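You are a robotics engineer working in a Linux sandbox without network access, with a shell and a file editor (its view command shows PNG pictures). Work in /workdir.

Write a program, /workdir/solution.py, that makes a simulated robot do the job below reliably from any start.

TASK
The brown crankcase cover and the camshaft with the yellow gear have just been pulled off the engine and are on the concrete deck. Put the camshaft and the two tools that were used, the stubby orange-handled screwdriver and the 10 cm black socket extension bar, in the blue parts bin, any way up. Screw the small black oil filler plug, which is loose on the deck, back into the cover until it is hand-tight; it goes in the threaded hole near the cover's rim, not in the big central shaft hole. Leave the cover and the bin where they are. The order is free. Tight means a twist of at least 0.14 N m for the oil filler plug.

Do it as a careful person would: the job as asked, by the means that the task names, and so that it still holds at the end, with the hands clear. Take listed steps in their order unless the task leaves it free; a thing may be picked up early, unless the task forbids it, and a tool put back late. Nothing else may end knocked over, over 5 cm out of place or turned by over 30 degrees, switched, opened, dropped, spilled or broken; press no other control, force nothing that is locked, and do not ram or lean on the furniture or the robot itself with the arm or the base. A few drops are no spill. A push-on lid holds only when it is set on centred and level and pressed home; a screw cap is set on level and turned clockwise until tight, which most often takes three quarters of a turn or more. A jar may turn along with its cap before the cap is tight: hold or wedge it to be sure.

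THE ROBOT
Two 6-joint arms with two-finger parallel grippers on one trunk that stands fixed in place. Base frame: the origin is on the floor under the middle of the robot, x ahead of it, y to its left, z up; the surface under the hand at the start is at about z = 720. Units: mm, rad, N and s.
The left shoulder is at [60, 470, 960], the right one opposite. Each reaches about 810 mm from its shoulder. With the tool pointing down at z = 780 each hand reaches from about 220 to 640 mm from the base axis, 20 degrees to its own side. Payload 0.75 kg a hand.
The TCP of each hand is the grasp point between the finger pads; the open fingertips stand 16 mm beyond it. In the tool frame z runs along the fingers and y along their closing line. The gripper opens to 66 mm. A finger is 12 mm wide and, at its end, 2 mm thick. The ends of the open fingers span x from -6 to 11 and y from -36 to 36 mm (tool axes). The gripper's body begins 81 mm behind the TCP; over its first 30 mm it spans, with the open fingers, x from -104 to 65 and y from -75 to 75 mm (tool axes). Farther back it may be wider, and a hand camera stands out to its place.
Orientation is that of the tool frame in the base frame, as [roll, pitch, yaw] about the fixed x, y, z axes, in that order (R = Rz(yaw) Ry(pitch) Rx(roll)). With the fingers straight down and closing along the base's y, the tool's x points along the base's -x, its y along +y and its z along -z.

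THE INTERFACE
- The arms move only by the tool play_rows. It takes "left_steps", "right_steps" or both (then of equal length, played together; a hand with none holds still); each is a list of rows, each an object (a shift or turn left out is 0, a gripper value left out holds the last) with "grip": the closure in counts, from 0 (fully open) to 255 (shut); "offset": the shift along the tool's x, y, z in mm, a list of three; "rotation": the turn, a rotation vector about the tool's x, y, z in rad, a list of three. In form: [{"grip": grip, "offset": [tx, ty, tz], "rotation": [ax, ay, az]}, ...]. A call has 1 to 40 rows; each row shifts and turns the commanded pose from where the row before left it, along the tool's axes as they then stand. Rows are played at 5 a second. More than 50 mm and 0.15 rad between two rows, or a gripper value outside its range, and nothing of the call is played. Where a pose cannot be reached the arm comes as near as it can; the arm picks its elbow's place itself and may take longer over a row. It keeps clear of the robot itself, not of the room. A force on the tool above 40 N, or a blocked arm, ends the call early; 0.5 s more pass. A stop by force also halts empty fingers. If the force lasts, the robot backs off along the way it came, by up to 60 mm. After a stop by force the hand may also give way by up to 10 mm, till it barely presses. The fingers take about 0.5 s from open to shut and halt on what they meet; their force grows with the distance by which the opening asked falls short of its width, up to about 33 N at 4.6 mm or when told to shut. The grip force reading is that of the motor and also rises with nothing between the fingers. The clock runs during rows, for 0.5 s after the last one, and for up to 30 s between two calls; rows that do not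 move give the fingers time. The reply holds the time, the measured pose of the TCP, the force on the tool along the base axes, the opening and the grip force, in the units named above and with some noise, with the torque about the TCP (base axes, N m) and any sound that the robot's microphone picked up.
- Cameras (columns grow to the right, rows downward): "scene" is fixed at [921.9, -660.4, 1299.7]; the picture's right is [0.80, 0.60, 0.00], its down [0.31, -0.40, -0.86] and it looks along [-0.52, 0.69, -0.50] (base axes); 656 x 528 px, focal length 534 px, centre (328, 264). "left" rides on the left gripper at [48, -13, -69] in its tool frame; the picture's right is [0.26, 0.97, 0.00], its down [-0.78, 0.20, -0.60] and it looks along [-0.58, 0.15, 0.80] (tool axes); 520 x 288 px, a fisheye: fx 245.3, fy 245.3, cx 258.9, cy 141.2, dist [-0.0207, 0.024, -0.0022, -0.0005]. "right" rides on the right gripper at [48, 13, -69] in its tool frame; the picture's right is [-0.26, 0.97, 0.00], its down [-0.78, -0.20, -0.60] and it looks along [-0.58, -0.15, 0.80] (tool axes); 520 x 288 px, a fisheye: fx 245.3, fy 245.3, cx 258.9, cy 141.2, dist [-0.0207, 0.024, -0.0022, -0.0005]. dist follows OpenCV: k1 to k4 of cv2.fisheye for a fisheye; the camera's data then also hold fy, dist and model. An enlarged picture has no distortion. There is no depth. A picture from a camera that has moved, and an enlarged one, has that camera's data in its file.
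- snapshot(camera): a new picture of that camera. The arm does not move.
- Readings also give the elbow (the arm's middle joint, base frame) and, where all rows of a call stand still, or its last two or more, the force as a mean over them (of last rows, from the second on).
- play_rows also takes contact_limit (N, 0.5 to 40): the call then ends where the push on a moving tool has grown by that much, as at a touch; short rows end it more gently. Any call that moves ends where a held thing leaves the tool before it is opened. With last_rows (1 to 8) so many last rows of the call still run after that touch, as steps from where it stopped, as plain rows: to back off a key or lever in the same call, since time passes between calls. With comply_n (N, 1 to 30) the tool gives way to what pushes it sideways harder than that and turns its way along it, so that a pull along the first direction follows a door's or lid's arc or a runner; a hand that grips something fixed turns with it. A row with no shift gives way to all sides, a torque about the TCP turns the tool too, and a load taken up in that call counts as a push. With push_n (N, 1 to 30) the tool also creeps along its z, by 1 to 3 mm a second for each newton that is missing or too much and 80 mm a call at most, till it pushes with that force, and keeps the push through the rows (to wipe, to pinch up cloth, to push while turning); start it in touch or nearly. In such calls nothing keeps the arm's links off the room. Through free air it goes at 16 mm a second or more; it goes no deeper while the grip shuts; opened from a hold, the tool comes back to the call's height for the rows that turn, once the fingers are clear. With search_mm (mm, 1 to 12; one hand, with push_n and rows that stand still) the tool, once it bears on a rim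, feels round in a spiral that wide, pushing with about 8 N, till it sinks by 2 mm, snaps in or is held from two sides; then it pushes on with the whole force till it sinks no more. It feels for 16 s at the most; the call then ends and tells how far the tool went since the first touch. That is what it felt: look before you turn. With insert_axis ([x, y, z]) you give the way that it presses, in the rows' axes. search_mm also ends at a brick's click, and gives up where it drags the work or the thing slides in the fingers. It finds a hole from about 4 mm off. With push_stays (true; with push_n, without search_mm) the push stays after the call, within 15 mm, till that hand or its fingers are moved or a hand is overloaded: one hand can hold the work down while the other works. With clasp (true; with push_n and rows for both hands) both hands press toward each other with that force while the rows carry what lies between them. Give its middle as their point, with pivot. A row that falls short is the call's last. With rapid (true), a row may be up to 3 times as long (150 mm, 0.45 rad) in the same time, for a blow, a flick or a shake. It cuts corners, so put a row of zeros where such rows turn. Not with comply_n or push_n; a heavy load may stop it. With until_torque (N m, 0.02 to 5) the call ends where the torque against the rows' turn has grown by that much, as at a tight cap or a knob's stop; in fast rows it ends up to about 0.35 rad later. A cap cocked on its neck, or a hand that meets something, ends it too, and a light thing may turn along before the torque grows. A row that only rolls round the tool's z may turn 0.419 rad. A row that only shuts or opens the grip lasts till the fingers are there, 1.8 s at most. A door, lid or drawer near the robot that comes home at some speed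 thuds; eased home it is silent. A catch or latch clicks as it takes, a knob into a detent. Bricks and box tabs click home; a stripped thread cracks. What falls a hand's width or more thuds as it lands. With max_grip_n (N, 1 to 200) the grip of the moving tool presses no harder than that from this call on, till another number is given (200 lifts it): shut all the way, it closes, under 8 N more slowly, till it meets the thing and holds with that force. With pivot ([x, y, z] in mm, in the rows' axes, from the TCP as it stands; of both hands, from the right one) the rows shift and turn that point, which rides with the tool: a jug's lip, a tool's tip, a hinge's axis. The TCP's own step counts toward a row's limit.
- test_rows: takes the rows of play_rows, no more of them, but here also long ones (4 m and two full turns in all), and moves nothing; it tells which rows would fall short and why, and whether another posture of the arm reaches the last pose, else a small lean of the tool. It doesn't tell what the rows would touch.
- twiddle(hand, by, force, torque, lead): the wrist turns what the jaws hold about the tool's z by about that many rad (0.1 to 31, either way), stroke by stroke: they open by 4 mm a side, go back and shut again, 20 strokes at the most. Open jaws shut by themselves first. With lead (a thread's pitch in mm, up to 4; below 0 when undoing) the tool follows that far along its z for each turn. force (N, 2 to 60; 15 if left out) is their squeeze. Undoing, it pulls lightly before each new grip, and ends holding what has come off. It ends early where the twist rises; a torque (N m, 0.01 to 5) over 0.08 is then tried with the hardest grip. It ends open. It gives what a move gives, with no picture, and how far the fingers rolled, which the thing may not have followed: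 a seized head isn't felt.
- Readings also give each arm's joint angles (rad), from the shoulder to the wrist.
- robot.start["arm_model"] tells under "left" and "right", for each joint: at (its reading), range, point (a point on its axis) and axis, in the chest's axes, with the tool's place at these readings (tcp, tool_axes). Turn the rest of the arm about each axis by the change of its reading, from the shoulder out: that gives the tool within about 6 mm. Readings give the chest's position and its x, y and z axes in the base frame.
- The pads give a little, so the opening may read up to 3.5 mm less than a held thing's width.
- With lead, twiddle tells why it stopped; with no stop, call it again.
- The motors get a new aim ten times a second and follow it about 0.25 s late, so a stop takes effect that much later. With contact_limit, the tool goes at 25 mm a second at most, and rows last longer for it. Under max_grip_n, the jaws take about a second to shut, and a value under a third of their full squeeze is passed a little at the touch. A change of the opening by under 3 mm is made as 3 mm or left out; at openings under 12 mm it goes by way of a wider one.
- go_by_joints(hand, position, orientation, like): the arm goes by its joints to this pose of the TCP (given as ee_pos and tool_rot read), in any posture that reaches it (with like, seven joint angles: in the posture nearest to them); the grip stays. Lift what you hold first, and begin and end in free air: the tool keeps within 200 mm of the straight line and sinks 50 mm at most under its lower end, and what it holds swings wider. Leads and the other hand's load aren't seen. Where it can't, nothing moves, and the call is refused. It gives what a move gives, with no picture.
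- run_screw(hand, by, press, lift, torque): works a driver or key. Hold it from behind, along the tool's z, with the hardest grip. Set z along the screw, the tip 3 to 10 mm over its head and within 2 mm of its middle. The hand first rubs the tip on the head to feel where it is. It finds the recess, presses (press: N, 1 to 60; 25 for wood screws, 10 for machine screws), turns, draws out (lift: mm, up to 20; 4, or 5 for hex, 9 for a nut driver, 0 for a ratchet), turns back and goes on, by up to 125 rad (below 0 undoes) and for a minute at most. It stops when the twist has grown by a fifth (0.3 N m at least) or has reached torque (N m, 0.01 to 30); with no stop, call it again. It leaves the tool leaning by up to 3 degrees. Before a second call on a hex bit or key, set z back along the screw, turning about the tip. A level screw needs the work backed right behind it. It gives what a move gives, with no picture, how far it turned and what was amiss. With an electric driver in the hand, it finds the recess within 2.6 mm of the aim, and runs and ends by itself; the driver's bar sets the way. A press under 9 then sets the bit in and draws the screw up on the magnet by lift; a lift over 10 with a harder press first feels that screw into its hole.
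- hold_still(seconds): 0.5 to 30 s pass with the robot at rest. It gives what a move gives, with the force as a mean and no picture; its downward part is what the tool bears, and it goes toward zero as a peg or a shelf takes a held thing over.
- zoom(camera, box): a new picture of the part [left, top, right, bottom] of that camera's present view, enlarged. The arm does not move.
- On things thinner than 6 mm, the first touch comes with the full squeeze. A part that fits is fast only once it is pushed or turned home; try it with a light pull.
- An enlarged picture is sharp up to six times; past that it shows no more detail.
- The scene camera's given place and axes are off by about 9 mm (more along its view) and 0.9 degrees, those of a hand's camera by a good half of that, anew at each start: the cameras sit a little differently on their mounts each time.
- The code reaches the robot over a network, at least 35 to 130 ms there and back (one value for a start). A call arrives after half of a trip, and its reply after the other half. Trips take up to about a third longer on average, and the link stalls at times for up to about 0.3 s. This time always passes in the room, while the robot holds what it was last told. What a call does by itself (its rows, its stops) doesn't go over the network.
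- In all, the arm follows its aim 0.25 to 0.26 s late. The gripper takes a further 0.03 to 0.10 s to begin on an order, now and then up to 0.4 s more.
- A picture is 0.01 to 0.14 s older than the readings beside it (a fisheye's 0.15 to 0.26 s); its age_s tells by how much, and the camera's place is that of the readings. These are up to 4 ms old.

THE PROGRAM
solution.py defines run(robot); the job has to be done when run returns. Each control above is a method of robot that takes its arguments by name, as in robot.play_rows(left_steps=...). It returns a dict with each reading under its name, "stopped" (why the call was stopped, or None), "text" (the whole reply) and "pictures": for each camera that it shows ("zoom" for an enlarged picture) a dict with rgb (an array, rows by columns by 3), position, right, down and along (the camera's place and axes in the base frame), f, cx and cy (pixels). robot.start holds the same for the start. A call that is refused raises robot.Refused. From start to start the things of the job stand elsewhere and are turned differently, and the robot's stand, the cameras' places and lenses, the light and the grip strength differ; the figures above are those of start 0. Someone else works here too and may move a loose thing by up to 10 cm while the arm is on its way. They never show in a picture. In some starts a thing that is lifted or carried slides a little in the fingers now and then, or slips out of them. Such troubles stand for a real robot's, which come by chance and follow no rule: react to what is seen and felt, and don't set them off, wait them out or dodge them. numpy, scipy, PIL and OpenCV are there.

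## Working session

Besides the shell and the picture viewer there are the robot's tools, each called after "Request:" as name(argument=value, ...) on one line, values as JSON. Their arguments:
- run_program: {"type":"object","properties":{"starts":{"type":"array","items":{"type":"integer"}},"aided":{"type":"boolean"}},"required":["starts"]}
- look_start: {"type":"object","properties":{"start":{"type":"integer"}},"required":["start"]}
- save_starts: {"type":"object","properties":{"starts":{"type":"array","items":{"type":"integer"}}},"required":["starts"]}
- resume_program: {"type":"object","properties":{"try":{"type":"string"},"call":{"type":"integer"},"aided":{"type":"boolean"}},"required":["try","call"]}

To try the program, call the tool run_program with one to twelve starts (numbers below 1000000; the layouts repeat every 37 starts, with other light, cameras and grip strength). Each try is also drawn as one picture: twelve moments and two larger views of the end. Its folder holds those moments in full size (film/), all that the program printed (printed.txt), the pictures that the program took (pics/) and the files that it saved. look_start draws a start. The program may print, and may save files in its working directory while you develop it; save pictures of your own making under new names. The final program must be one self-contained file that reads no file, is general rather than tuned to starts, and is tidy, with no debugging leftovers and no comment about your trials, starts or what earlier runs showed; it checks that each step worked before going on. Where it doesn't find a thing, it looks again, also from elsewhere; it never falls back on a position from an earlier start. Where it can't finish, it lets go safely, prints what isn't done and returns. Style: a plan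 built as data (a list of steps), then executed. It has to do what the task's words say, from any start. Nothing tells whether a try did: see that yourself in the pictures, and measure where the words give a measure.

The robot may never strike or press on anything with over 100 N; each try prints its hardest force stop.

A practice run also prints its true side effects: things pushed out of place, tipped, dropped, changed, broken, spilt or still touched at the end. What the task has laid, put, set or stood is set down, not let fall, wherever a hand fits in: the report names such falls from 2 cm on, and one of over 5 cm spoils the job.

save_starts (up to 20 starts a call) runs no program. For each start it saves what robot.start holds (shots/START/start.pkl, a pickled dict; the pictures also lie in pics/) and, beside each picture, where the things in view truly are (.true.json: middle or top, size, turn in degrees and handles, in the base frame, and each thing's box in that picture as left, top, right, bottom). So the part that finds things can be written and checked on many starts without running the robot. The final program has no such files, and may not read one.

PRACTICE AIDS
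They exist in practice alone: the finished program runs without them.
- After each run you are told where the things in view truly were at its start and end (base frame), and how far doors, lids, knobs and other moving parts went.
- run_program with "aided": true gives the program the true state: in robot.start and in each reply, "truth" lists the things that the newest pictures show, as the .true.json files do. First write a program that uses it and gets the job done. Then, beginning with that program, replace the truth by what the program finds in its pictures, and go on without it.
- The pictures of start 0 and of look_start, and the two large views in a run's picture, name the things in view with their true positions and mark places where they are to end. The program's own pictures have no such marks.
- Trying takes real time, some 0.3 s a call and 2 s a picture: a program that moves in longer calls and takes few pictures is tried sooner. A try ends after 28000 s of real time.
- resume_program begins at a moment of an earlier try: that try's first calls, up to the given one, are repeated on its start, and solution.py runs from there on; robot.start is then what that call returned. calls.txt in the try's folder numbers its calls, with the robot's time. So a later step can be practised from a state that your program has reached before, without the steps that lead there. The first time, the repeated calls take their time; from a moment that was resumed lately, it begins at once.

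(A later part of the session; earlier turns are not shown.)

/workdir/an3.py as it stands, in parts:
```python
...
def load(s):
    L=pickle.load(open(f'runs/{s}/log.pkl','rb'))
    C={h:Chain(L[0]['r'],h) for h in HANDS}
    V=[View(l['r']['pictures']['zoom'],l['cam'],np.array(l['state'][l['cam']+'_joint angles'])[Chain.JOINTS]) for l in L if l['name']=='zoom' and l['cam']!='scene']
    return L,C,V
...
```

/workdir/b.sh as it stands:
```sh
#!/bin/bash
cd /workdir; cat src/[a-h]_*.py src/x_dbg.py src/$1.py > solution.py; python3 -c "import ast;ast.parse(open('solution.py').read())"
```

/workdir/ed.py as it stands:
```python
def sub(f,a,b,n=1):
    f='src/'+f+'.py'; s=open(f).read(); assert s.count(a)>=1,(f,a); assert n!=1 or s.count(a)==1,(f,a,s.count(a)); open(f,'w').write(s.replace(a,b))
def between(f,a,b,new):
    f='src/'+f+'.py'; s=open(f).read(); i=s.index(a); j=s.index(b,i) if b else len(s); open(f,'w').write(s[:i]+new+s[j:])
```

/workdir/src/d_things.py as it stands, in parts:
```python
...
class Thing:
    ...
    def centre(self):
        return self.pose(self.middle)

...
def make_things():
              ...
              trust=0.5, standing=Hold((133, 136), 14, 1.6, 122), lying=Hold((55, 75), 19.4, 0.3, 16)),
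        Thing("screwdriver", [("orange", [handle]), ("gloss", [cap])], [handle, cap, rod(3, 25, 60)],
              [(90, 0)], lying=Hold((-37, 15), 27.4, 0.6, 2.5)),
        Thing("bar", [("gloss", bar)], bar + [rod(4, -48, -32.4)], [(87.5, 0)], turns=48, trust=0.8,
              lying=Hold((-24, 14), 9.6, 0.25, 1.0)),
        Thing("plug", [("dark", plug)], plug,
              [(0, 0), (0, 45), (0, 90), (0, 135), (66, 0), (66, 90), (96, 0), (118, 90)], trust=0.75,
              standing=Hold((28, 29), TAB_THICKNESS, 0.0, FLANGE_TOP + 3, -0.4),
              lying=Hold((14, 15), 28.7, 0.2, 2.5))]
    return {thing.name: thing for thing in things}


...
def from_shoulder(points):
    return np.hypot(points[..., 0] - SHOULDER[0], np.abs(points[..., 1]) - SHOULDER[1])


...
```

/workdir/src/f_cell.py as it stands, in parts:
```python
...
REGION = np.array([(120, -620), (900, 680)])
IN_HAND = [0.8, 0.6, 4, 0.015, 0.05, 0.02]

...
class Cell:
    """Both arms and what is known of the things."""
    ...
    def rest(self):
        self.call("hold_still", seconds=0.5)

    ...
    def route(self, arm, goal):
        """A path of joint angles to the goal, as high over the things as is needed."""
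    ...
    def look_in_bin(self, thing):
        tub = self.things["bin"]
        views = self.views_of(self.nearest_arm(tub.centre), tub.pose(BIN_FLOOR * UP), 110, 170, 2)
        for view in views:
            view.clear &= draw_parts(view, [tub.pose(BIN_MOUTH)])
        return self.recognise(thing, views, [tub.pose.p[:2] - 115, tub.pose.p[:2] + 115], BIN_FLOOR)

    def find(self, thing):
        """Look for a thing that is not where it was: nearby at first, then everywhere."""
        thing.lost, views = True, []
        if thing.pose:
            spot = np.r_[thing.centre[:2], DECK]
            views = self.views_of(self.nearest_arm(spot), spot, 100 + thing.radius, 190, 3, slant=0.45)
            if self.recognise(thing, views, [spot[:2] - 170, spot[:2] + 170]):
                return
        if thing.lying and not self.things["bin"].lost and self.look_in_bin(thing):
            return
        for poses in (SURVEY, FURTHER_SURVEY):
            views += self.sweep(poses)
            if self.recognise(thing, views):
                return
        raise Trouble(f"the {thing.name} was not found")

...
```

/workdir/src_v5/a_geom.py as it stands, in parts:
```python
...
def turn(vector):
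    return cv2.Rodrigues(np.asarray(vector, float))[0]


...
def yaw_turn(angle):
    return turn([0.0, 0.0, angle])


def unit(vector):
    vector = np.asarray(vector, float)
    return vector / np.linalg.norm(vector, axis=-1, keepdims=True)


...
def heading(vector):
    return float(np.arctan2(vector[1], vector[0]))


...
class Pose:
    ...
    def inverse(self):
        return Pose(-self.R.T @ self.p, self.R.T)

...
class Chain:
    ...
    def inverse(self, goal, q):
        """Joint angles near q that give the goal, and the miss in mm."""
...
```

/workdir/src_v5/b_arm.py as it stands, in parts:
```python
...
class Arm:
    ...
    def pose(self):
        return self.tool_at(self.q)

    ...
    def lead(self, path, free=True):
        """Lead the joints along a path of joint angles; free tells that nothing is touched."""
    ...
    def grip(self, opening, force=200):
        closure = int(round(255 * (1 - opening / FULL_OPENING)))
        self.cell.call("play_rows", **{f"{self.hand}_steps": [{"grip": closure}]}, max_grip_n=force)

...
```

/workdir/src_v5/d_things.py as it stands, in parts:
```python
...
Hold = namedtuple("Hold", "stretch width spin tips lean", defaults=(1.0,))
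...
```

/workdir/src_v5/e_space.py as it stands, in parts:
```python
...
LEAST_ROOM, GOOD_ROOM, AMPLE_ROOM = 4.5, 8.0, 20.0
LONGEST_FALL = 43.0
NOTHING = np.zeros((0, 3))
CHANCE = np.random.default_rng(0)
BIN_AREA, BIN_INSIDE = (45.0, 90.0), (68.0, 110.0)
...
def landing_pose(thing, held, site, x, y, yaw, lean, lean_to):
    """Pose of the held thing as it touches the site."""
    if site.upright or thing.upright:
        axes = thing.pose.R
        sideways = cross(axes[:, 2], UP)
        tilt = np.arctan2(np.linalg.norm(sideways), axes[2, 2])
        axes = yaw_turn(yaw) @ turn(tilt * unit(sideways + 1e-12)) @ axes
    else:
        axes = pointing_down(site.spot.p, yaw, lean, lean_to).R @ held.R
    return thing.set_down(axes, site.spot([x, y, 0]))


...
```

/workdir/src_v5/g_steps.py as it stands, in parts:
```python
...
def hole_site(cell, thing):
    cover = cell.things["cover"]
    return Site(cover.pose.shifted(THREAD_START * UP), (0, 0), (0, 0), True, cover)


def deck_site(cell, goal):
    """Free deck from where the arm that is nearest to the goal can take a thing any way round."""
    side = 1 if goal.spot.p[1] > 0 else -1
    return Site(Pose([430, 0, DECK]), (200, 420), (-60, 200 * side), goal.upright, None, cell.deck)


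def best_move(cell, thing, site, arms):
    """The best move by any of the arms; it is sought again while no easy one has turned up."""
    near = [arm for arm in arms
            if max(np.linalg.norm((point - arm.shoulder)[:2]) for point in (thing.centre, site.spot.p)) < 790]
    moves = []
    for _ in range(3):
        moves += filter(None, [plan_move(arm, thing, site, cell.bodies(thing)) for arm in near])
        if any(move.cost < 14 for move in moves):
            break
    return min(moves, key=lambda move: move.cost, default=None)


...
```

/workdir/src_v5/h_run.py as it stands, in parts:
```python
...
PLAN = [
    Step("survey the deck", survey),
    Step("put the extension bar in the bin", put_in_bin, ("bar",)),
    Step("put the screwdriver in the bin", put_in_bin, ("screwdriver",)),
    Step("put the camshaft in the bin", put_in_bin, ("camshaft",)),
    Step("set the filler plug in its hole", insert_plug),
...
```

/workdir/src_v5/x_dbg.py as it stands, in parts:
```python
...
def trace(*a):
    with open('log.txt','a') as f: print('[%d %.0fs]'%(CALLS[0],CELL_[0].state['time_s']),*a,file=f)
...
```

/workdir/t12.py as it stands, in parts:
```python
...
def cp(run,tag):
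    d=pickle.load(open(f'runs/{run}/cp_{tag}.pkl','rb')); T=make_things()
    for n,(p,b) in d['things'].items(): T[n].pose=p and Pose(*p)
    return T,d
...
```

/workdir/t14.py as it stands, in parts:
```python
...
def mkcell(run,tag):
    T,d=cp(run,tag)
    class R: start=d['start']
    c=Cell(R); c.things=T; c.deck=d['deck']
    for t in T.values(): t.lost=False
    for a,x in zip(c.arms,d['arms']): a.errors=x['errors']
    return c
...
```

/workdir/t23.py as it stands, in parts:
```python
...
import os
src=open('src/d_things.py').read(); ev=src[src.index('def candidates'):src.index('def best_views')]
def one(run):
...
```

View /workdir/v/a.png

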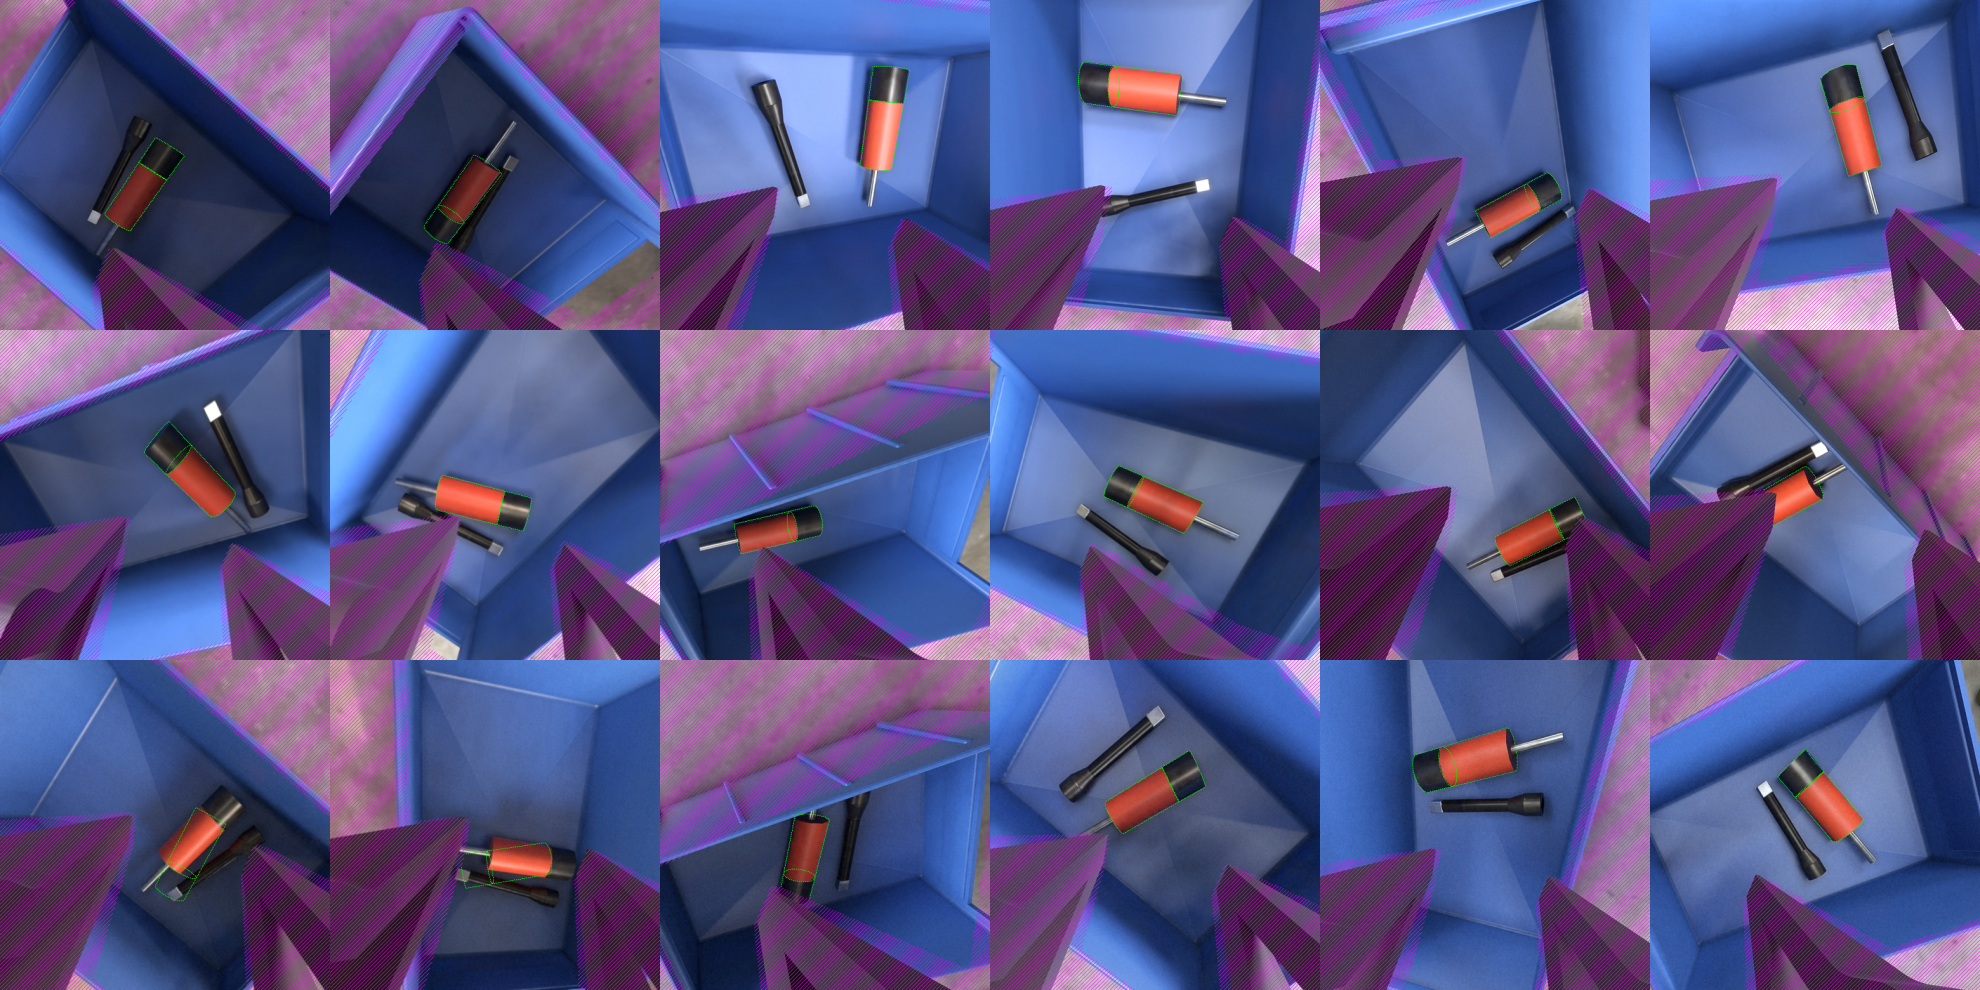

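```bash
cd /workdir && grep -l "no longer where" runs/*/printed.txt; grep -h "Trouble" runs/0[23]*/printed.txt | cut -c1-110 | sed 's/[0-9]\+/N/g' | sort | uniq -c | sort -rn | head -30; grep MOVED runs/03[3-7]*/log.txt | grep -v -E "set_down|let_go" | cut -c6-170 | head -30
```

```text
runs/017_start0/printed.txt
runs/017_start17/printed.txt
runs/017_start29/printed.txt
runs/023_start6/printed.txt
     10 Trouble (screw the filler plug tight): the right arm cannot get at the plug.
      9 Trouble (set the filler plug in its hole): the right arm was stopped: stopped in row N (right hand): the force
      9 Trouble (screw the filler plug tight): the right arm was stopped: stopped in row N (right hand): the force on 
      5 Trouble (screw the filler plug tight): the left arm cannot get at the plug.
      4 Trouble (put the extension bar in the bin): no hand can take the bar where it lies.
      3 Trouble (screw the filler plug tight): the right arm cannot get a firm grip on the plug.
      3 Trouble (screw the filler plug tight): the plug did not come tight.
      2 Trouble (screw the filler plug tight): the right arm was stopped: stopped in row N (right hand): the held thin
      1 Trouble (screw the filler plug tight): the left arm was stopped: stopped in row N (left hand): the force on th
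      1 Trouble (screw the filler plug tight): the left arm cannot reach [N.  N. N.].
      1 Trouble (screw the filler plug tight): the left arm cannot get a firm grip on the plug.
      1 Trouble (put the extension bar in the bin): the left arm was stopped: stopped in row N (left hand): the held 
      1 Trouble (put the extension bar in the bin): the bar did not stay in the bin.
      1 Trouble (put the camshaft in the bin): the camshaft is no longer where it was.
      1 <run_path>.Trouble: the right arm cannot reach [N. -N. N.]
      1     raise Trouble(f"the {self.hand} arm cannot reach {goal.p.round()}")
033_start1/log.txt:[262 455s] MOVED crankcase cover [ 448. -145.  748.] [ 451. -140.  748.] t 0 screw_plug>spin_plug
033_start1/log.txt:[263 456s] MOVED oil filler plug [ 527. -103.  787.] [ 529. -100.  783.] t 0 screw_plug>spin_plug
033_start10/log.txt:[266 442s] MOVED oil filler plug [572. -16. 786.] [575. -13. 783.] t 0 screw_plug>spin_plug
033_start10/log.txt:[293 484s] MOVED crankcase cover [498. -60. 748.] [499. -55. 748.] t 0 screw_plug>spin_plug
033_start18/log.txt:[262 509s] MOVED oil filler plug [505.  15. 786.] [502.  19. 784.] t 0 screw_plug>spin_plug
033_start18/log.txt:[329 620s] MOVED crankcase cover [589.  46. 748.] [584.  48. 748.] t 0 screw_plug>spin_plug
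033_start18/log.txt:[361 675s] MOVED oil filler plug [502.  19. 784.] [498.  22. 782.] t 0 screw_plug>tighten_plug>firm_stroke>follow
033_start18/log.txt:[431 790s] MOVED crankcase cover [584.  48. 748.] [579.  46. 748.] t 0 screw_plug>tighten_plug>firm_stroke>follow
033_start18/log.txt:[437 798s] MOVED oil filler plug [498.  22. 782.] [493.  25. 782.] t 0 screw_plug>tighten_plug>firm_stroke>follow
033_start18/log.txt:[469 852s] MOVED oil filler plug [493.  25. 782.] [489.  30. 782.] t 0 screw_plug>spin_plug
033_start18/log.txt:[503 908s] MOVED crankcase cover [579.  46. 748.] [573.  46. 748.] t 0 screw_plug>tighten_plug>firm_stroke>rest
033_start18/log.txt:[511 919s] MOVED oil filler plug [489.  30. 782.] [484.  34. 782.] t 0 lug>tighten_plug>firm_stroke>disengage>follow
033_start20/log.txt:[219 406s] MOVED crankcase cover [548. -70. 748.] [550. -65. 748.] t 0 screw_plug>spin_plug
033_start20/log.txt:[219 406s] MOVED oil filler plug [607.  -5. 786.] [611.  -2. 784.] t 0 screw_plug>spin_plug
033_start20/log.txt:[281 504s] MOVED oil filler plug [611.  -2. 784.] [614.   2. 783.] t 0 screw_plug>spin_plug
033_start20/log.txt:[282 505s] MOVED crankcase cover [550. -65. 748.] [552. -60. 748.] t 0 screw_plug>spin_plug
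033_start23/log.txt:[225 416s] MOVED oil filler plug [ 664. -137.  789.] [ 664. -139.  784.] t 0 screw_plug>spin_plug
033_start31/log.txt:[302 533s] MOVED crankcase cover [562. -80. 748.] [561. -75. 748.] t 0 screw_plug>spin_plug
033_start31/log.txt:[303 534s] MOVED oil filler plug [577.   8. 786.] [578.  11. 782.] t 0 screw_plug>spin_plug
034_start40/log.txt:[286 519s] MOVED oil filler plug [526. -83. 786.] [523. -84. 782.] t 0 screw_plug>spin_plug
034_start46/log.txt:[269 459s] MOVED oil filler plug [467. -92. 786.] [468. -88. 783.] t 0 screw_plug>spin_plug
034_start46/log.txt:[305 511s] MOVED crankcase cover [550. -59. 748.] [551. -54. 748.] t 0 screw_plug>spin_plug
034_start46/log.txt:[310 518s] MOVED oil filler plug [468. -88. 783.] [468. -83. 782.] t 0 screw_plug>spin_plug
034_start50/log.txt:[328 613s] MOVED oil filler plug [491. -48. 786.] [495. -46. 783.] t 0 screw_plug>spin_plug
034_start50/log.txt:[359 663s] MOVED crankcase cover [452.  29. 748.] [456.  33. 748.] t 0 screw_plug>spin_plug
034_start52/log.txt:[368 621s] MOVED oil filler plug [465. -21. 787.] [463. -23. 782.] t 0 screw_plug>spin_plug
034_start58/log.txt:[216 419s] MOVED oil filler plug [499. -91. 788.] [496. -94. 785.] t 0 screw_plug>spin_plug
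034_start58/log.txt:[280 521s] MOVED oil filler plug [496. -94. 785.] [492. -97. 783.] t 0 screw_plug>spin_plug
034_start58/log.txt:[338 630s] MOVED crankcase cover [471.  -9. 748.] [470. -14. 748.] t 0 rew_plug>tighten_plug>firm_stroke>engage>grip
034_start62/log.txt:[255 473s] MOVED crankcase cover [ 518. -105.  748.] [ 523. -101.  748.] t 0 insert_plug>enter_hole>follow
```

```bash
cd /workdir && cat > src/x_exp16.py <<'E'
DROPPED=set()
def _travel(cell,arm,goal):
    path=cell.route(arm,goal)
    if arm.load and arm.load.name not in DROPPED and len(path)>6:
        DROPPED.add(arm.load.name)
        k=max(2,len(path)//4)
        arm.lead(path[:k]); trace('PRACTICE DROP',arm.load.name,arm.pose.p)
        arm.grip(arm.opening+14); cell.rest(); arm.grip(0)
        path=path[k:]
    arm.lead(path)
Cell.travel=_travel
del PLAN[5]
E
./b.sh x_exp16
```

```text
(no output)
```

Request:
run_program(starts=[107,108,109,110,77,79], aided=true)

```text
start 107: the program ran to its end; ended at 1317 s after 850 calls; force stops 0; side effects: oil plug tipped; picture: runs/038_start107/film.png
truly, at the start (base frame, mm): camshaft middle [333.0, 259.0, 793.0], turned 76.0 degrees; parts bin top [645.0, 256.0, 724.0], turned -47.0 degrees; stubby screwdriver middle [385.0, 395.0, 734.0], turned 123.0 degrees; parts bin middle [645.0, 256.0, 782.0], turned -47.0 degrees; extension bar middle [244.0, 101.0, 729.0], turned -73.0 degrees; crankcase cover middle [408.0, -86.0, 748.0], turned 180.0 degrees
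truly, at the end (base frame, mm): camshaft middle [378.0, 4.0, 770.0], turned 179.0 degrees; parts bin top [645.0, 256.0, 724.0], turned -47.0 degrees; stubby screwdriver middle [630.0, 223.0, 737.0], turned -55.0 degrees; parts bin middle [645.0, 256.0, 782.0], turned -47.0 degrees; extension bar middle [605.0, 211.0, 731.0], turned 128.0 degrees; crankcase cover middle [408.0, -86.0, 748.0], turned 180.0 degrees; plaster flake middle [354.0, 659.0, 721.0], turned -40.0 degrees
Done: survey the deck.
Trouble (put the extension bar in the bin): the bar is not in the hand.
Done: put the extension bar in the bin.
Trouble (put the screwdriver in the bin): the screwdriver is not in the hand.
Done: put the screwdriver in the bin.
Trouble (put the camshaft in the bin): the camshaft is not in the hand.
Trouble (put the camshaft in the bin): the camshaft was not found.
Trouble (put the camshaft in the bin): the camshaft was not found.
Trouble (put the camshaft in the bin): the camshaft was not found.
Trouble (put the camshaft in the bin): the camshaft was not found.
Trouble (set the filler plug in its hole): the plug is not in the hand.
Trouble (set the filler plug in its hole): no hand can take the plug where it lies.
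Trouble (set the filler plug in its hole): no hand can take the plug where it lies.
Trouble (set the filler plug in its hole): no hand can take the plug where it lies.
Trouble (set the filler plug in its hole): no hand can take the plug where it lies.
Done: move the hands clear.
NOT done: put the camshaft in the bin; set the filler plug in its hole.

start 108: the program ran to its end; ended at 940 s after 540 calls; force stops 0; side effects: oil plug tipped; picture: runs/038_start108/film.png
truly, at the start (base frame, mm): camshaft middle [250.0, 259.0, 793.0], turned -72.0 degrees; parts bin top [658.0, 255.0, 724.0], turned -54.0 degrees; stubby screwdriver middle [424.0, 246.0, 734.0], turned -98.0 degrees; parts bin middle [658.0, 255.0, 782.0], turned -54.0 degrees; extension bar middle [236.0, 129.0, 729.0], turned 72.0 degrees; crankcase cover middle [324.0, -146.0, 748.0], turned 109.0 degrees
truly, at the end (base frame, mm): camshaft middle [634.0, 243.0, 782.0], turned -33.0 degrees; parts bin top [658.0, 255.0, 724.0], turned -54.0 degrees; stubby screwdriver middle [688.0, 259.0, 737.0], turned 95.0 degrees; parts bin middle [658.0, 255.0, 782.0], turned -54.0 degrees; extension bar middle [622.0, 232.0, 731.0], turned 113.0 degrees; crankcase cover middle [324.0, -146.0, 748.0], turned 109.0 degrees; plaster flake middle [354.0, 609.0, 721.0], turned -40.0 degrees; oil filler plug middle [500.0, -355.0, 732.0], turned -52.0 degrees
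Done: survey the deck.
Trouble (put the extension bar in the bin): the bar is not in the hand.
Done: put the extension bar in the bin.
Trouble (put the screwdriver in the bin): the screwdriver is not in the hand.
Done: put the screwdriver in the bin.
Trouble (put the camshaft in the bin): the camshaft is not in the hand.
Done: put the camshaft in the bin.
Trouble (set the filler plug in its hole): the plug is not in the hand.
Trouble (set the filler plug in its hole): no hand can take the plug where it lies.
Trouble (set the filler plug in its hole): no hand can take the plug where it lies.
Trouble (set the filler plug in its hole): no hand can take the plug where it lies.
Trouble (set the filler plug in its hole): no hand can take the plug where it lies.
Done: move the hands clear.
NOT done: set the filler plug in its hole.

start 109: the program ran to its end; ended at 1395 s after 835 calls; force stops 0; side effects: oil plug tipped; picture: runs/038_start109/film.png
truly, at the start (base frame, mm): camshaft middle [349.0, 167.0, 793.0], turned -157.0 degrees; parts bin top [558.0, 156.0, 724.0], turned 164.0 degrees; stubby screwdriver middle [452.0, 368.0, 734.0], turned 157.0 degrees; parts bin middle [558.0, 156.0, 782.0], turned 164.0 degrees; extension bar middle [362.0, 49.0, 729.0], turned 89.0 degrees; crankcase cover middle [601.0, -215.0, 748.0], turned -20.0 degrees
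truly, at the end (base frame, mm): camshaft middle [560.0, 190.0, 797.0], turned -42.0 degrees; parts bin top [558.0, 156.0, 724.0], turned 164.0 degrees; stubby screwdriver middle [562.0, 136.0, 737.0], turned 7.0 degrees; parts bin middle [558.0, 156.0, 782.0], turned 164.0 degrees; extension bar middle [566.0, 163.0, 731.0], turned 172.0 degrees; crankcase cover middle [601.0, -215.0, 748.0], turned -20.0 degrees
Done: survey the deck.
Trouble (put the extension bar in the bin): the bar is not in the hand.
Done: put the extension bar in the bin.
Trouble (put the screwdriver in the bin): the screwdriver is not in the hand.
Done: put the screwdriver in the bin.
Trouble (put the camshaft in the bin): the camshaft is not in the hand.
Done: put the camshaft in the bin.
Trouble (set the filler plug in its hole): the plug is not in the hand.
Trouble (set the filler plug in its hole): the plug was not found.
Trouble (set the filler plug in its hole): the plug was not found.
Trouble (set the filler plug in its hole): the plug was not found.
Trouble (set the filler plug in its hole): the plug was not found.
Done: move the hands clear.
NOT done: set the filler plug in its hole.

start 110: the program ran to its end; ended at 826 s after 425 calls; force stops 0; side effects: oil plug tipped; camshaft was dropped, not set down; camshaft was let fall 8 cm into its place; extension bar was let fall 2 cm into its place; picture: runs/038_start110/film.png
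truly, at the start (base frame, mm): camshaft middle [473.0, 258.0, 793.0], turned 147.0 degrees; stubby screwdriver middle [473.0, 440.0, 734.0], turned -80.0 degrees; parts bin middle [683.0, 346.0, 782.0], turned -177.0 degrees; extension bar middle [374.0, 55.0, 729.0], turned -121.0 degrees; crankcase cover middle [588.0, -75.0, 748.0], turned 14.0 degrees
truly, at the end (base frame, mm): camshaft middle [564.0, 280.0, 751.0], turned -163.0 degrees; stubby screwdriver middle [690.0, 344.0, 737.0], turned -172.0 degrees; parts bin middle [683.0, 346.0, 782.0], turned -177.0 degrees; extension bar middle [683.0, 375.0, 731.0], turned -170.0 degrees; crankcase cover middle [588.0, -75.0, 748.0], turned 14.0 degrees; plaster flake middle [454.0, 659.0, 721.0], turned -40.0 degrees
Done: survey the deck.
Trouble (put the extension bar in the bin): the bar is not in the hand.
Done: put the extension bar in the bin.
Trouble (put the screwdriver in the bin): the screwdriver is not in the hand.
Done: put the screwdriver in the bin.
Trouble (put the camshaft in the bin): the camshaft is not in the hand.
Trouble (put the camshaft in the bin): no hand can take the camshaft where it lies.
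Trouble (put the camshaft in the bin): no hand can take the camshaft where it lies.
Trouble (put the camshaft in the bin): no hand can take the camshaft where it lies.
Trouble (put the camshaft in the bin): no hand can take the camshaft where it lies.
Trouble (set the filler plug in its hole): the plug is not in the hand.
Trouble (set the filler plug in its hole): no hand can take the plug where it lies.
Trouble (set the filler plug in its hole): no hand can take the plug where it lies.
Trouble (set the filler plug in its hole): no hand can take the plug where it lies.
Trouble (set the filler plug in its hole): no hand can take the plug where it lies.
Done: move the hands clear.
NOT done: put the camshaft in the bin; set the filler plug in its hole.

start 77: the program ran to its end; ended at 823 s after 417 calls; force stops 0; side effects: oil plug tipped; picture: runs/038_start77/film.png
truly, at the start (base frame, mm): camshaft middle [272.0, 108.0, 793.0], turned -83.0 degrees; parts bin top [613.0, 286.0, 724.0], turned -133.0 degrees; stubby screwdriver middle [316.0, 530.0, 734.0], turned 74.0 degrees; parts bin middle [613.0, 286.0, 782.0], turned -133.0 degrees; extension bar middle [379.0, 101.0, 729.0], turned -79.0 degrees; crankcase cover middle [594.0, -28.0, 748.0], turned 12.0 degrees
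truly, at the end (base frame, mm): camshaft middle [573.0, 300.0, 757.0], turned 27.0 degrees; parts bin top [613.0, 286.0, 724.0], turned -133.0 degrees; stubby screwdriver middle [600.0, 304.0, 737.0], turned -124.0 degrees; parts bin middle [613.0, 286.0, 782.0], turned -133.0 degrees; extension bar middle [569.0, 332.0, 731.0], turned -149.0 degrees; crankcase cover middle [594.0, -28.0, 748.0], turned 12.0 degrees; plaster flake middle [354.0, 659.0, 721.0], turned -40.0 degrees
Done: survey the deck.
Trouble (put the extension bar in the bin): the bar is not in the hand.
Done: put the extension bar in the bin.
Trouble (put the screwdriver in the bin): the screwdriver is not in the hand.
Done: put the screwdriver in the bin.
Trouble (put the camshaft in the bin): the camshaft is not in the hand.
Done: put the camshaft in the bin.
Trouble (set the filler plug in its hole): the plug is not in the hand.
Trouble (set the filler plug in its hole): no hand can take the plug where it lies.
Trouble (set the filler plug in its hole): no hand can take the plug where it lies.
Trouble (set the filler plug in its hole): no hand can take the plug where it lies.
Trouble (set the filler plug in its hole): no hand can take the plug where it lies.
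Done: move the hands clear.
NOT done: set the filler plug in its hole.

start 79: the program ran to its end; ended at 1022 s after 682 calls; force stops 0; side effects: oil plug tipped; picture: runs/038_start79/film.png
truly, at the start (base frame, mm): camshaft middle [356.0, 242.0, 793.0], turned -122.0 degrees; parts bin top [578.0, 301.0, 724.0], turned -136.0 degrees; stubby screwdriver middle [332.0, 375.0, 734.0], turned -64.0 degrees; parts bin middle [578.0, 301.0, 782.0], turned -136.0 degrees; extension bar middle [358.0, 35.0, 729.0], turned 83.0 degrees; crankcase cover middle [566.0, 10.0, 748.0], turned -2.0 degrees; oil filler plug middle [600.0, -240.0, 738.0], turned 0.0 degrees
truly, at the end (base frame, mm): camshaft middle [565.0, 315.0, 769.0], turned 57.0 degrees; parts bin top [578.0, 301.0, 724.0], turned -135.0 degrees; stubby screwdriver middle [525.0, 335.0, 741.0], turned -161.0 degrees; parts bin middle [578.0, 301.0, 782.0], turned -135.0 degrees; extension bar middle [556.0, 333.0, 731.0], turned -94.0 degrees; crankcase cover middle [566.0, 10.0, 748.0], turned -2.0 degrees; plaster flake middle [404.0, 659.0, 721.0], turned -40.0 degrees
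Done: survey the deck.
Trouble (put the extension bar in the bin): the bar is not in the hand.
Trouble (put the extension bar in the bin): the bar was not found.
Trouble (put the extension bar in the bin): the bar was not found.
Done: put the extension bar in the bin.
Trouble (put the screwdriver in the bin): the screwdriver is not in the hand.
Done: put the screwdriver in the bin.
Trouble (put the camshaft in the bin): the camshaft is not in the hand.
Done: put the camshaft in the bin.
Trouble (set the filler plug in its hole): the plug is not in the hand.
Trouble (set the filler plug in its hole): no hand can take the plug where it lies.
Trouble (set the filler plug in its hole): no hand can take the plug where it lies.
Trouble (set the filler plug in its hole): no hand can take the plug where it lies.
Trouble (set the filler plug in its hole): no hand can take the plug where it lies.
Done: move the hands clear.
NOT done: set the filler plug in its hole.
```

```bash
cd /workdir && ls runs | tail -7; for s in 107 108 109 110 77 79; do echo "== $s"; grep -E "DROP|recognise (plug|camshaft)|closer (plug|camshaft)|MOVED (oil|cam)" runs/038_start$s/log.txt | grep -v "^\[45 " | cut -c1-135 | head -14; done
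```

```text
037_start96
038_start107
038_start108
038_start109
038_start110
038_start77
038_start79
== 107
[57 94s] PRACTICE DROP bar [340.1  75.  844. ]
[163 268s] PRACTICE DROP screwdriver [421.1 379.3 848.4]
[272 435s] PRACTICE DROP camshaft [453.9 257.8 952. ]
[288 462s] recognise camshaft 0.12 [478.4 109.8 793.5] ground 0.0
[294 475s] recognise camshaft 0.0 None ground 4.0
[339 518s] recognise camshaft 0.43 [397.2  70.2 749.8] ground 0.0
[349 540s] closer camshaft 0.26 [396.   69.5 750.7]
[374 564s] recognise camshaft 0.43 [397.2  70.2 749.8] ground 0.0
[384 592s] closer camshaft 0.25 [395.9  69.1 750.7]
[395 612s] recognise camshaft 0.05 [481.1  94.4 750.9] ground 0.0
[401 625s] recognise camshaft 0.0 None ground 4.0
[446 666s] recognise camshaft 0.38 [397.3  70.7 750.1] ground 0.0
[456 689s] closer camshaft 0.26 [395.9  69.4 750.6]
[481 713s] recognise camshaft 0.38 [397.3  70.7 750.1] ground 0.0
== 108
[58 96s] PRACTICE DROP bar [350.1 108.4 808.6]
[165 270s] PRACTICE DROP screwdriver [476.9 249.5 903.2]
[231 403s] PRACTICE DROP camshaft [378.6 230.4 937.9]
[247 433s] recognise camshaft 0.12 [465.6 230.  793.5] ground 0.0
[253 445s] recognise camshaft 0.0 None ground 4.0
[298 488s] recognise camshaft 0.74 [416.1 244.3 750.7] ground 0.0
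[316 557s] MOVED camshaft [637. 238. 786.] [635. 241. 782.] t 136 put_in_bin>set_down>let_go>grip
[325 578s] recognise camshaft 0.34 [644.9 210.  755.1] ground 4.0
[350 601s] recognise camshaft 0.09 [642.8 575.7 793.5] ground 0.0
[373 643s] PRACTICE DROP plug [ 509.6 -276.4  805.8]
[421 729s] recognise plug 0.35 [192.8 -63.2 732. ] ground 0.0
[428 750s] recognise plug 0.44 [563.2 220.6 738.5] ground 4.0
[473 795s] recognise plug 0.61 [ 496.3 -355.2  737.3] ground 0.0
[483 820s] closer plug 0.93 [ 496.7 -355.5  731.6]
== 109
[57 90s] PRACTICE DROP bar [380.2  23.8 921.9]
[174 281s] PRACTICE DROP screwdriver [502.7 341.2 902.1]
[238 421s] PRACTICE DROP camshaft [427.2 154.  962.2]
[254 446s] recognise camshaft 0.72 [434.2 149.  792.8] ground 0.0
[281 498s] recognise camshaft 0.97 [565.9 180.3 797.3] ground 4.0
[303 544s] PRACTICE DROP plug [ 657.1 -385.5  866.1]
[349 630s] recognise plug 0.33 [ 537.1 -102.2  735.7] ground 0.0
[356 650s] recognise plug 0.5 [524.9 120.7 741.9] ground 4.0
[401 690s] recognise plug 0.47 [141.5 -47.  732. ] ground 0.0
[411 720s] closer plug 0.25 [159.8 -65.7 735.7]
[436 743s] recognise plug 0.47 [141.5 -47.  732. ] ground 0.0
[446 776s] closer plug 0.28 [159.9 -69.  735.7]
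[484 847s] recognise plug 0.34 [ 537.2 -102.4  735.7] ground 0.0
[491 867s] recognise plug 0.48 [524.9 120.5 741.9] ground 4.0
== 110
[57 90s] PRACTICE DROP bar [494.  107.6 825.1]
[162 252s] PRACTICE DROP screwdriver [502.3 474.1 879.4]
[267 410s] PRACTICE DROP camshaft [551.8 250.  975.2]
[283 439s] recognise camshaft 0.84 [566.2 277.8 751.4] ground 0.0
[313 614s] PRACTICE DROP plug [ 609.2 -189.5  834. ]
[359 692s] recognise plug 0.74 [ 691.3 -208.5  731.8] ground 0.0
[368 707s] closer plug 0.97 [ 691.  -212.3  731.4]
== 77
[57 90s] PRACTICE DROP bar [472.3 138.4 857.6]
[119 209s] PRACTICE DROP screwdriver [426.  468.2 810.7]
[177 327s] PRACTICE DROP camshaft [371.6 109.3 918.7]
[193 353s] recognise camshaft 0.0 None ground 0.0
[199 360s] recognise camshaft 0.0 None ground 4.0
[244 398s] recognise camshaft 0.83 [287.4  91.3 750.8] ground 0.0
[264 453s] MOVED camshaft [594. 291. 769.] [583. 294. 764.] t 85 put_in_bin>set_down>let_go>grip
[266 456s] MOVED camshaft [583. 294. 764.] [573. 300. 757.] t 74 put_in_bin>set_down>let_go>follow
[273 467s] recognise camshaft 0.82 [572.  296.  755.6] ground 4.0
[297 516s] PRACTICE DROP plug [ 553.4 -186.   827.8]
[343 600s] recognise plug 0.51 [ 569.3 -142.6  731.9] ground 0.0
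[352 614s] closer plug 0.42 [ 570.  -146.3  737.8]
[359 634s] recognise plug 0.73 [625.6 341.8 742.2] ground 4.0
== 79
[59 90s] PRACTICE DROP bar [434.3 114.  828.4]
[352 459s] PRACTICE DROP screwdriver [319.3 398.5 883.9]
[410 562s] PRACTICE DROP camshaft [358.  237.3 979.4]
[426 588s] recognise camshaft 0.04 [424.8 240.4 750.9] ground 0.0
[432 595s] recognise camshaft 0.0 None ground 4.0
[477 636s] recognise camshaft 0.82 [335.6 242.3 751. ] ground 0.0
[503 698s] recognise camshaft 0.5 [612.5 280.5 755.1] ground 4.0
[526 746s] PRACTICE DROP plug [ 578.7 -172.6  823.5]
[572 830s] recognise plug 0.25 [610.9 124.6 735.7] ground 0.0
[579 850s] recognise plug 0.49 [560.9 353.6 739.7] ground 4.0
[624 892s] recognise plug 0.96 [ 618.2 -206.6  735.2] ground 0.0
```

```bash
cd /workdir && export OMP_NUM_THREADS=1 OPENBLAS_NUM_THREADS=1 && cat t14.py && cat > t32.py <<'E'
exec(open('t14.py').read())
for s in (107,108,109,110,77,79):
    T,d=cp(f'038_start{s}',4); p=T['plug'].pose
    print(s,d['things']['plug'][1],T['plug'].centre,'tilt',np.degrees(np.arccos(p.R[2,2])).round(),'axis heading',np.degrees(heading(p.R[:,2])).round(),'x',p.R[2,0].round(2),'cover',T['cover'].centre)
E
python3 t32.py; for s in 107 108 109 110 77 79; do grep -E "plug" runs/038_start$s/log.txt | tail -4 | cut -c1-140; echo; done; ls runs/038_start108; python3 - <<'E'
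import glob,json
print(glob.glob('runs/038_start108/*.json')[:5])
E
```

```text
exec(open('t12.py').read())
def trace(*a): pass
def mkcell(run,tag):
    T,d=cp(run,tag)
    class R: start=d['start']
    c=Cell(R); c.things=T; c.deck=d['deck']
    for t in T.values(): t.lost=False
    for a,x in zip(c.arms,d['arms']): a.errors=x['errors']
    return c
if __name__=='__main__':
  for s in (14,29,20,31,6,17):
    c=mkcell(f'023_start{s}',4); p=c.things['plug']; a=min(c.arms,key=lambda a:np.linalg.norm(a.shoulder-p.centre)); o=f'{s} {a.hand} {p.pose.p} foot {a.errors[6:9]} '
    for b in(.3,.45,.6):
        for lean in np.radians(range(70)):
            q=a.joints_for(straddle(p,lean,a.bearing(p.centre),8.5-7.5*lean,12+2*lean),bend=b)
            if q is not None: break
        o+=f'| {b}: {np.degrees(lean):.0f} q4={q[4]:.2f} '
    print(o)
[798 1204s] TROUBLE no hand can take the plug where it lies
[812 1234s] TROUBLE no hand can take the plug where it lies
[844 1297s] TROUBLE no hand can take the plug where it lies
[849 1311s] STEP set the filler plug in its hole None

[506 864s] TROUBLE no hand can take the plug where it lies
[520 893s] TROUBLE no hand can take the plug where it lies
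[534 921s] TROUBLE no hand can take the plug where it lies
[539 935s] STEP set the filler plug in its hole None

[822 1353s] recognise plug 0.48 [141.5 -43.8 732. ] ground 0.0
[832 1386s] closer plug 0.29 [159.7 -67.1 735.7]
[832 1386s] TROUBLE the plug was not found
[834 1389s] STEP set the filler plug in its hole None

[405 779s] TROUBLE no hand can take the plug where it lies
[417 806s] FORCE right 28 [23.4, 15.6, -2.3] q2 1.11 insert_plug>sight>views_of>_travel
[419 807s] TROUBLE no hand can take the plug where it lies
[424 821s] STEP set the filler plug in its hole None

[392 734s] FORCE left 30 [19.2, -21.3, -7.1] q2 1.08 insert_plug>sight>views_of>_travel
[397 744s] TROUBLE no hand can take the plug where it lies
[411 789s] TROUBLE no hand can take the plug where it lies
[416 817s] STEP set the filler plug in its hole None

[648 947s] TROUBLE no hand can take the plug where it lies
[662 975s] TROUBLE no hand can take the plug where it lies
[676 1002s] TROUBLE no hand can take the plug where it lies
[681 1016s] STEP set the filler plug in its hole None

calls.txt
cp_0.pkl
cp_1.pkl
cp_2.pkl
cp_3.pkl
cp_4.pkl
cp_5.pkl
data.pkl
film
film.png
log.txt
pics
printed.txt
solution.py
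[]Traceback (most recent call last):
  File "/workdir/t32.py", line 1, in <module>
    exec(open('t14.py').read())
    ~~~~^^^^^^^^^^^^^^^^^^^^^^^
  File "<string>", line 15, in <module>
TypeError: Arm.joints_for() got an unexpected keyword argument 'bend'
```

```bash
cd /workdir && export OMP_NUM_THREADS=1 OPENBLAS_NUM_THREADS=1 && sed -i '/^if __name__/,$d' t14.py && python3 t32.py; for s in 107 108 109 110 77 79; do grep -E "(recognise|closer) plug" runs/038_start$s/log.txt | tail -3 | cut -c1-140; grep -E "MOVED oil" runs/038_start$s/log.txt | tail -1 | cut -c1-140;  echo; done
```

```text
107 False [ 578.9 -165.7  731.8] tilt 118.0 axis heading 10.0 x -0.0 cover [424.7 -85.5 748.3]
108 False [ 496.7 -355.5  731.6] tilt 118.0 axis heading 38.0 x 0.0 cover [ 323.8 -157.7  748.4]
109 True [ 515.7 -234.9  732. ] tilt 118.0 axis heading 0.0 x -0.0 cover [ 590.  -217.9  749.2]
110 False [ 691.  -212.3  731.4] tilt 118.0 axis heading -45.0 x -0.0 cover [576.8 -77.1 747.3]
77 False [625.6 341.8 742.2] tilt 0.0 axis heading 18.0 x -0.0 cover [588.8 -43.5 748. ]
79 False [ 618.2 -206.6  735.2] tilt 66.0 axis heading -54.0 x -0.0 cover [552.9   7.4 748.1]
[45 41s] recognise plug 0.99 [ 554.3 -236.4  737.8] ground 0.0
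[775 1158s] recognise plug 0.86 [ 578.9 -165.7  731.8] ground 0.0

[428 750s] recognise plug 0.44 [563.2 220.6 738.5] ground 4.0
[473 795s] recognise plug 0.61 [ 496.3 -355.2  737.3] ground 0.0
[483 820s] closer plug 0.93 [ 496.7 -355.5  731.6]

[797 1330s] closer plug 0.29 [159.2 -71.  732. ]
[822 1353s] recognise plug 0.48 [141.5 -43.8 732. ] ground 0.0
[832 1386s] closer plug 0.29 [159.7 -67.1 735.7]

[45 39s] recognise plug 1.0 [ 652.  -241.3  737.9] ground 0.0
[359 692s] recognise plug 0.74 [ 691.3 -208.5  731.8] ground 0.0
[368 707s] closer plug 0.97 [ 691.  -212.3  731.4]

[343 600s] recognise plug 0.51 [ 569.3 -142.6  731.9] ground 0.0
[352 614s] closer plug 0.42 [ 570.  -146.3  737.8]
[359 634s] recognise plug 0.73 [625.6 341.8 742.2] ground 4.0

[572 830s] recognise plug 0.25 [610.9 124.6 735.7] ground 0.0
[579 850s] recognise plug 0.49 [560.9 353.6 739.7] ground 4.0
[624 892s] recognise plug 0.96 [ 618.2 -206.6  735.2] ground 0.0
```

View /workdir/runs/038_start107/film.png

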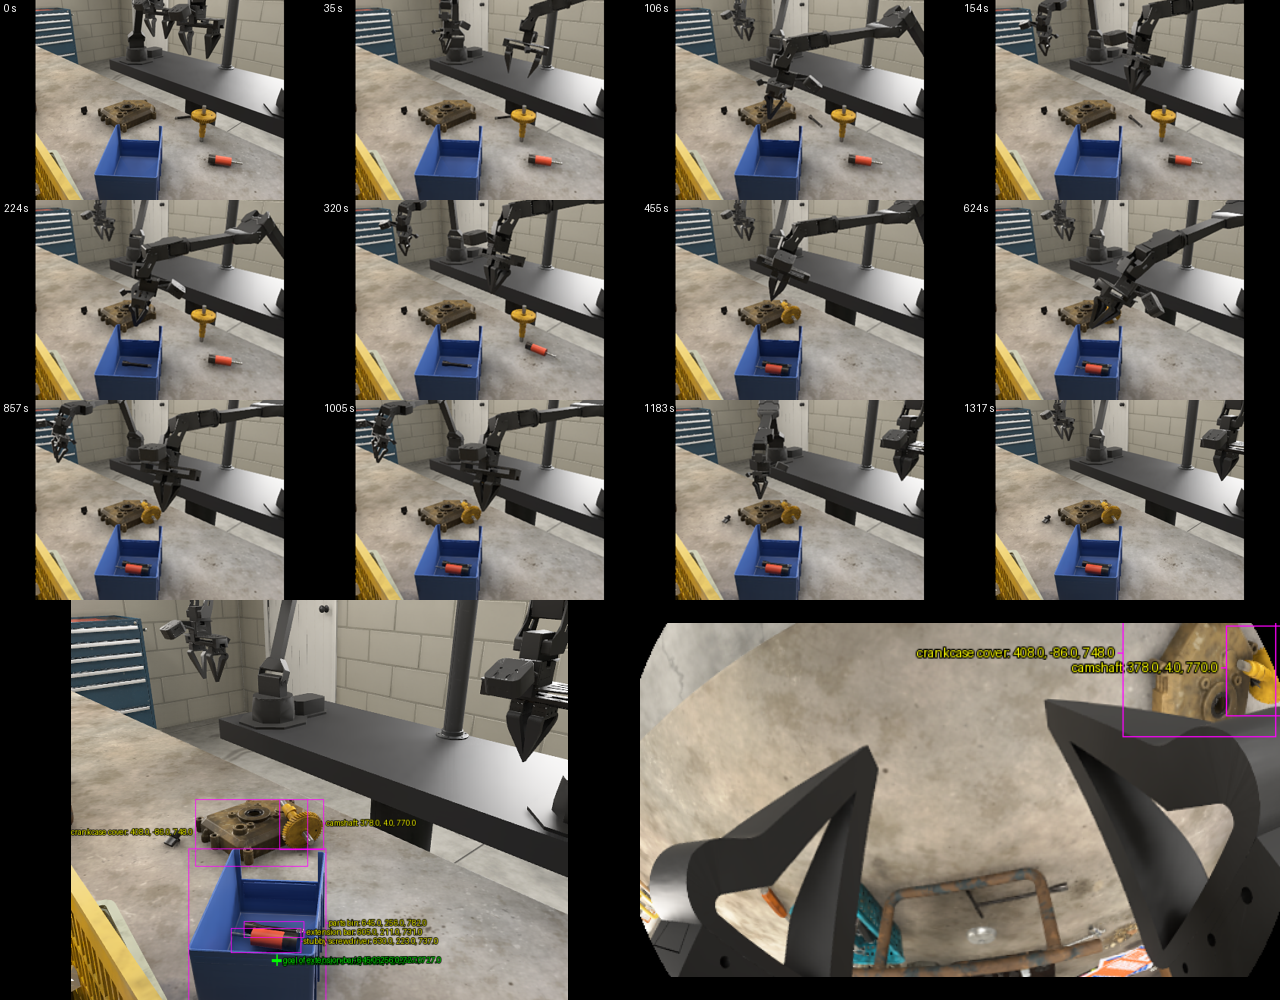

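```bash
cd /workdir && export OMP_NUM_THREADS=1 OPENBLAS_NUM_THREADS=1 && grep -E " bar|extension" runs/038_start79/log.txt | cut -c1-140 | head -24; python3 - <<'E'
from ed import *
sub('e_space','''    """Pose of the held thing as it touches the site."""''','''    """Pose of the held thing as it touches the site; one that lies too flat is righted only in part."""''')
sub('e_space','''        axes = yaw_turn(yaw) @ turn(tilt * unit(sideways + 1e-12)) @ axes''','''        tilt -= HALF_RIGHTED if tilt > HALF_RIGHTED + 0.2 else 0.0
        axes = yaw_turn(yaw) @ turn(tilt * unit(sideways + 1e-12)) @ axes''')
sub('e_space','''LONGEST_FALL = 43.0
''','''LONGEST_FALL = 43.0
HALF_RIGHTED = np.radians(66)
''')
sub('d_things','lying=Hold((14, 15), 28.7, 0.2, 2.5))','lying=Hold((14, 15), 28.7, 0.36, 1.5))')
sub('g_steps','''    for _ in range(3):
        arm = next((arm''','''    for _ in range(4):
        arm = next((arm''')
sub('f_cell','if thing.lying and not self.things["bin"].lost and self.look_in_bin(thing):','if thing.name in FOR_BIN and not self.things["bin"].lost and self.look_in_bin(thing):')
sub('f_cell','''IN_HAND = ''','''FOR_BIN = ("bar", "screwdriver", "camshaft")
IN_HAND = ''')
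E
cat > t33.py <<'E'
exec(open('t14.py').read())
for s in map(int,sys.argv[1:]):
    c=mkcell(f'038_start{s}',4); p=c.things['plug']; o=f'{s} d={from_shoulder(p.centre):.0f} '
    for k in range(3):
        t=time.time(); site=deck_site(c,hole_site(c,p)); m=best_move(c,p,site,c.arms)
        if not m: o+=' none'; break
        p.pose=m.place@m.grasp.inverse()@p.pose
        o+=' | cost %.0f lean %.0f/%.0f -> %s tilt %.0f %.0fs'%(m.cost,np.degrees(np.arccos(-m.grasp.R[2,2])),np.degrees(np.arccos(-m.place.R[2,2])),p.centre[:2].round(),np.degrees(np.arccos(min(1,p.pose.R[2,2]))),time.time()-t)
        if p.upright: break
    print(o,flush=True)
E
python3 t33.py 107 108 110 79
```

```text
[45 38s] recognise bar 0.97 [351.7  38.4 726.7] ground 0.0
[50 77s] confirm bar 1.0 [ 1.3 -2.8 -0.2]
[59 90s] PRACTICE DROP bar [434.3 114.  828.4]
[64 98s] TROUBLE the bar is not in the hand
[75 117s] recognise bar 0.24 [693.1 205.4 726.6] ground 0.0
[81 125s] recognise bar 0.27 [648.8 215.3 730.6] ground 4.0
[126 166s] recognise bar 0.44 [ 150.6 -526.1  726.6] ground 0.0
[151 189s] recognise bar 0.44 [ 150.6 -525.2  726.6] ground 0.0
[151 189s] TROUBLE the bar was not found
[163 213s] recognise bar 0.32 [386.6 156.8 726.6] ground 0.0
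[169 220s] recognise bar 0.22 [624.8 191.7 730.6] ground 4.0
[214 262s] recognise bar 0.36 [ 637.3 -241.1  726.8] ground 0.0
[239 286s] recognise bar 0.34 [ 637.  -240.1  726.9] ground 0.0
[239 286s] TROUBLE the bar was not found
[251 309s] recognise bar 0.32 [388.6 157.2 726.6] ground 0.0
[257 316s] recognise bar 0.22 [627.5 194.3 730.6] ground 4.0
[302 358s] recognise bar 0.73 [449.  115.5 726.5] ground 0.0
[312 376s] closer bar 0.96 [449.2 115.9 726.4]
[316 388s] confirm bar 0.91 [-0.2 -0.8 -0. ]
[330 416s] MOVED extension bar [545. 336. 747.] [556. 332. 731.] t 90 put_in_bin>set_down>let_go>grip
[339 431s] recognise bar 0.93 [553.6 326.7 729.9] ground 4.0
[339 431s] STEP put the extension bar in the bin None
107 d=602  | cost 17 lean 9/54 -> [ 545. -216.] tilt 66 8s | cost 70 lean 13/56 -> [ 549. -265.] tilt 0 8s
108 d=451  | cost -1 lean 26/26 -> [ 530. -154.] tilt 66 2s | cost 3 lean 19/51 -> [ 531. -156.] tilt 0 5s
110 d=682  none
79 d=617  | cost 11 lean 23/52 -> [ 545. -160.] tilt 0 2s
```

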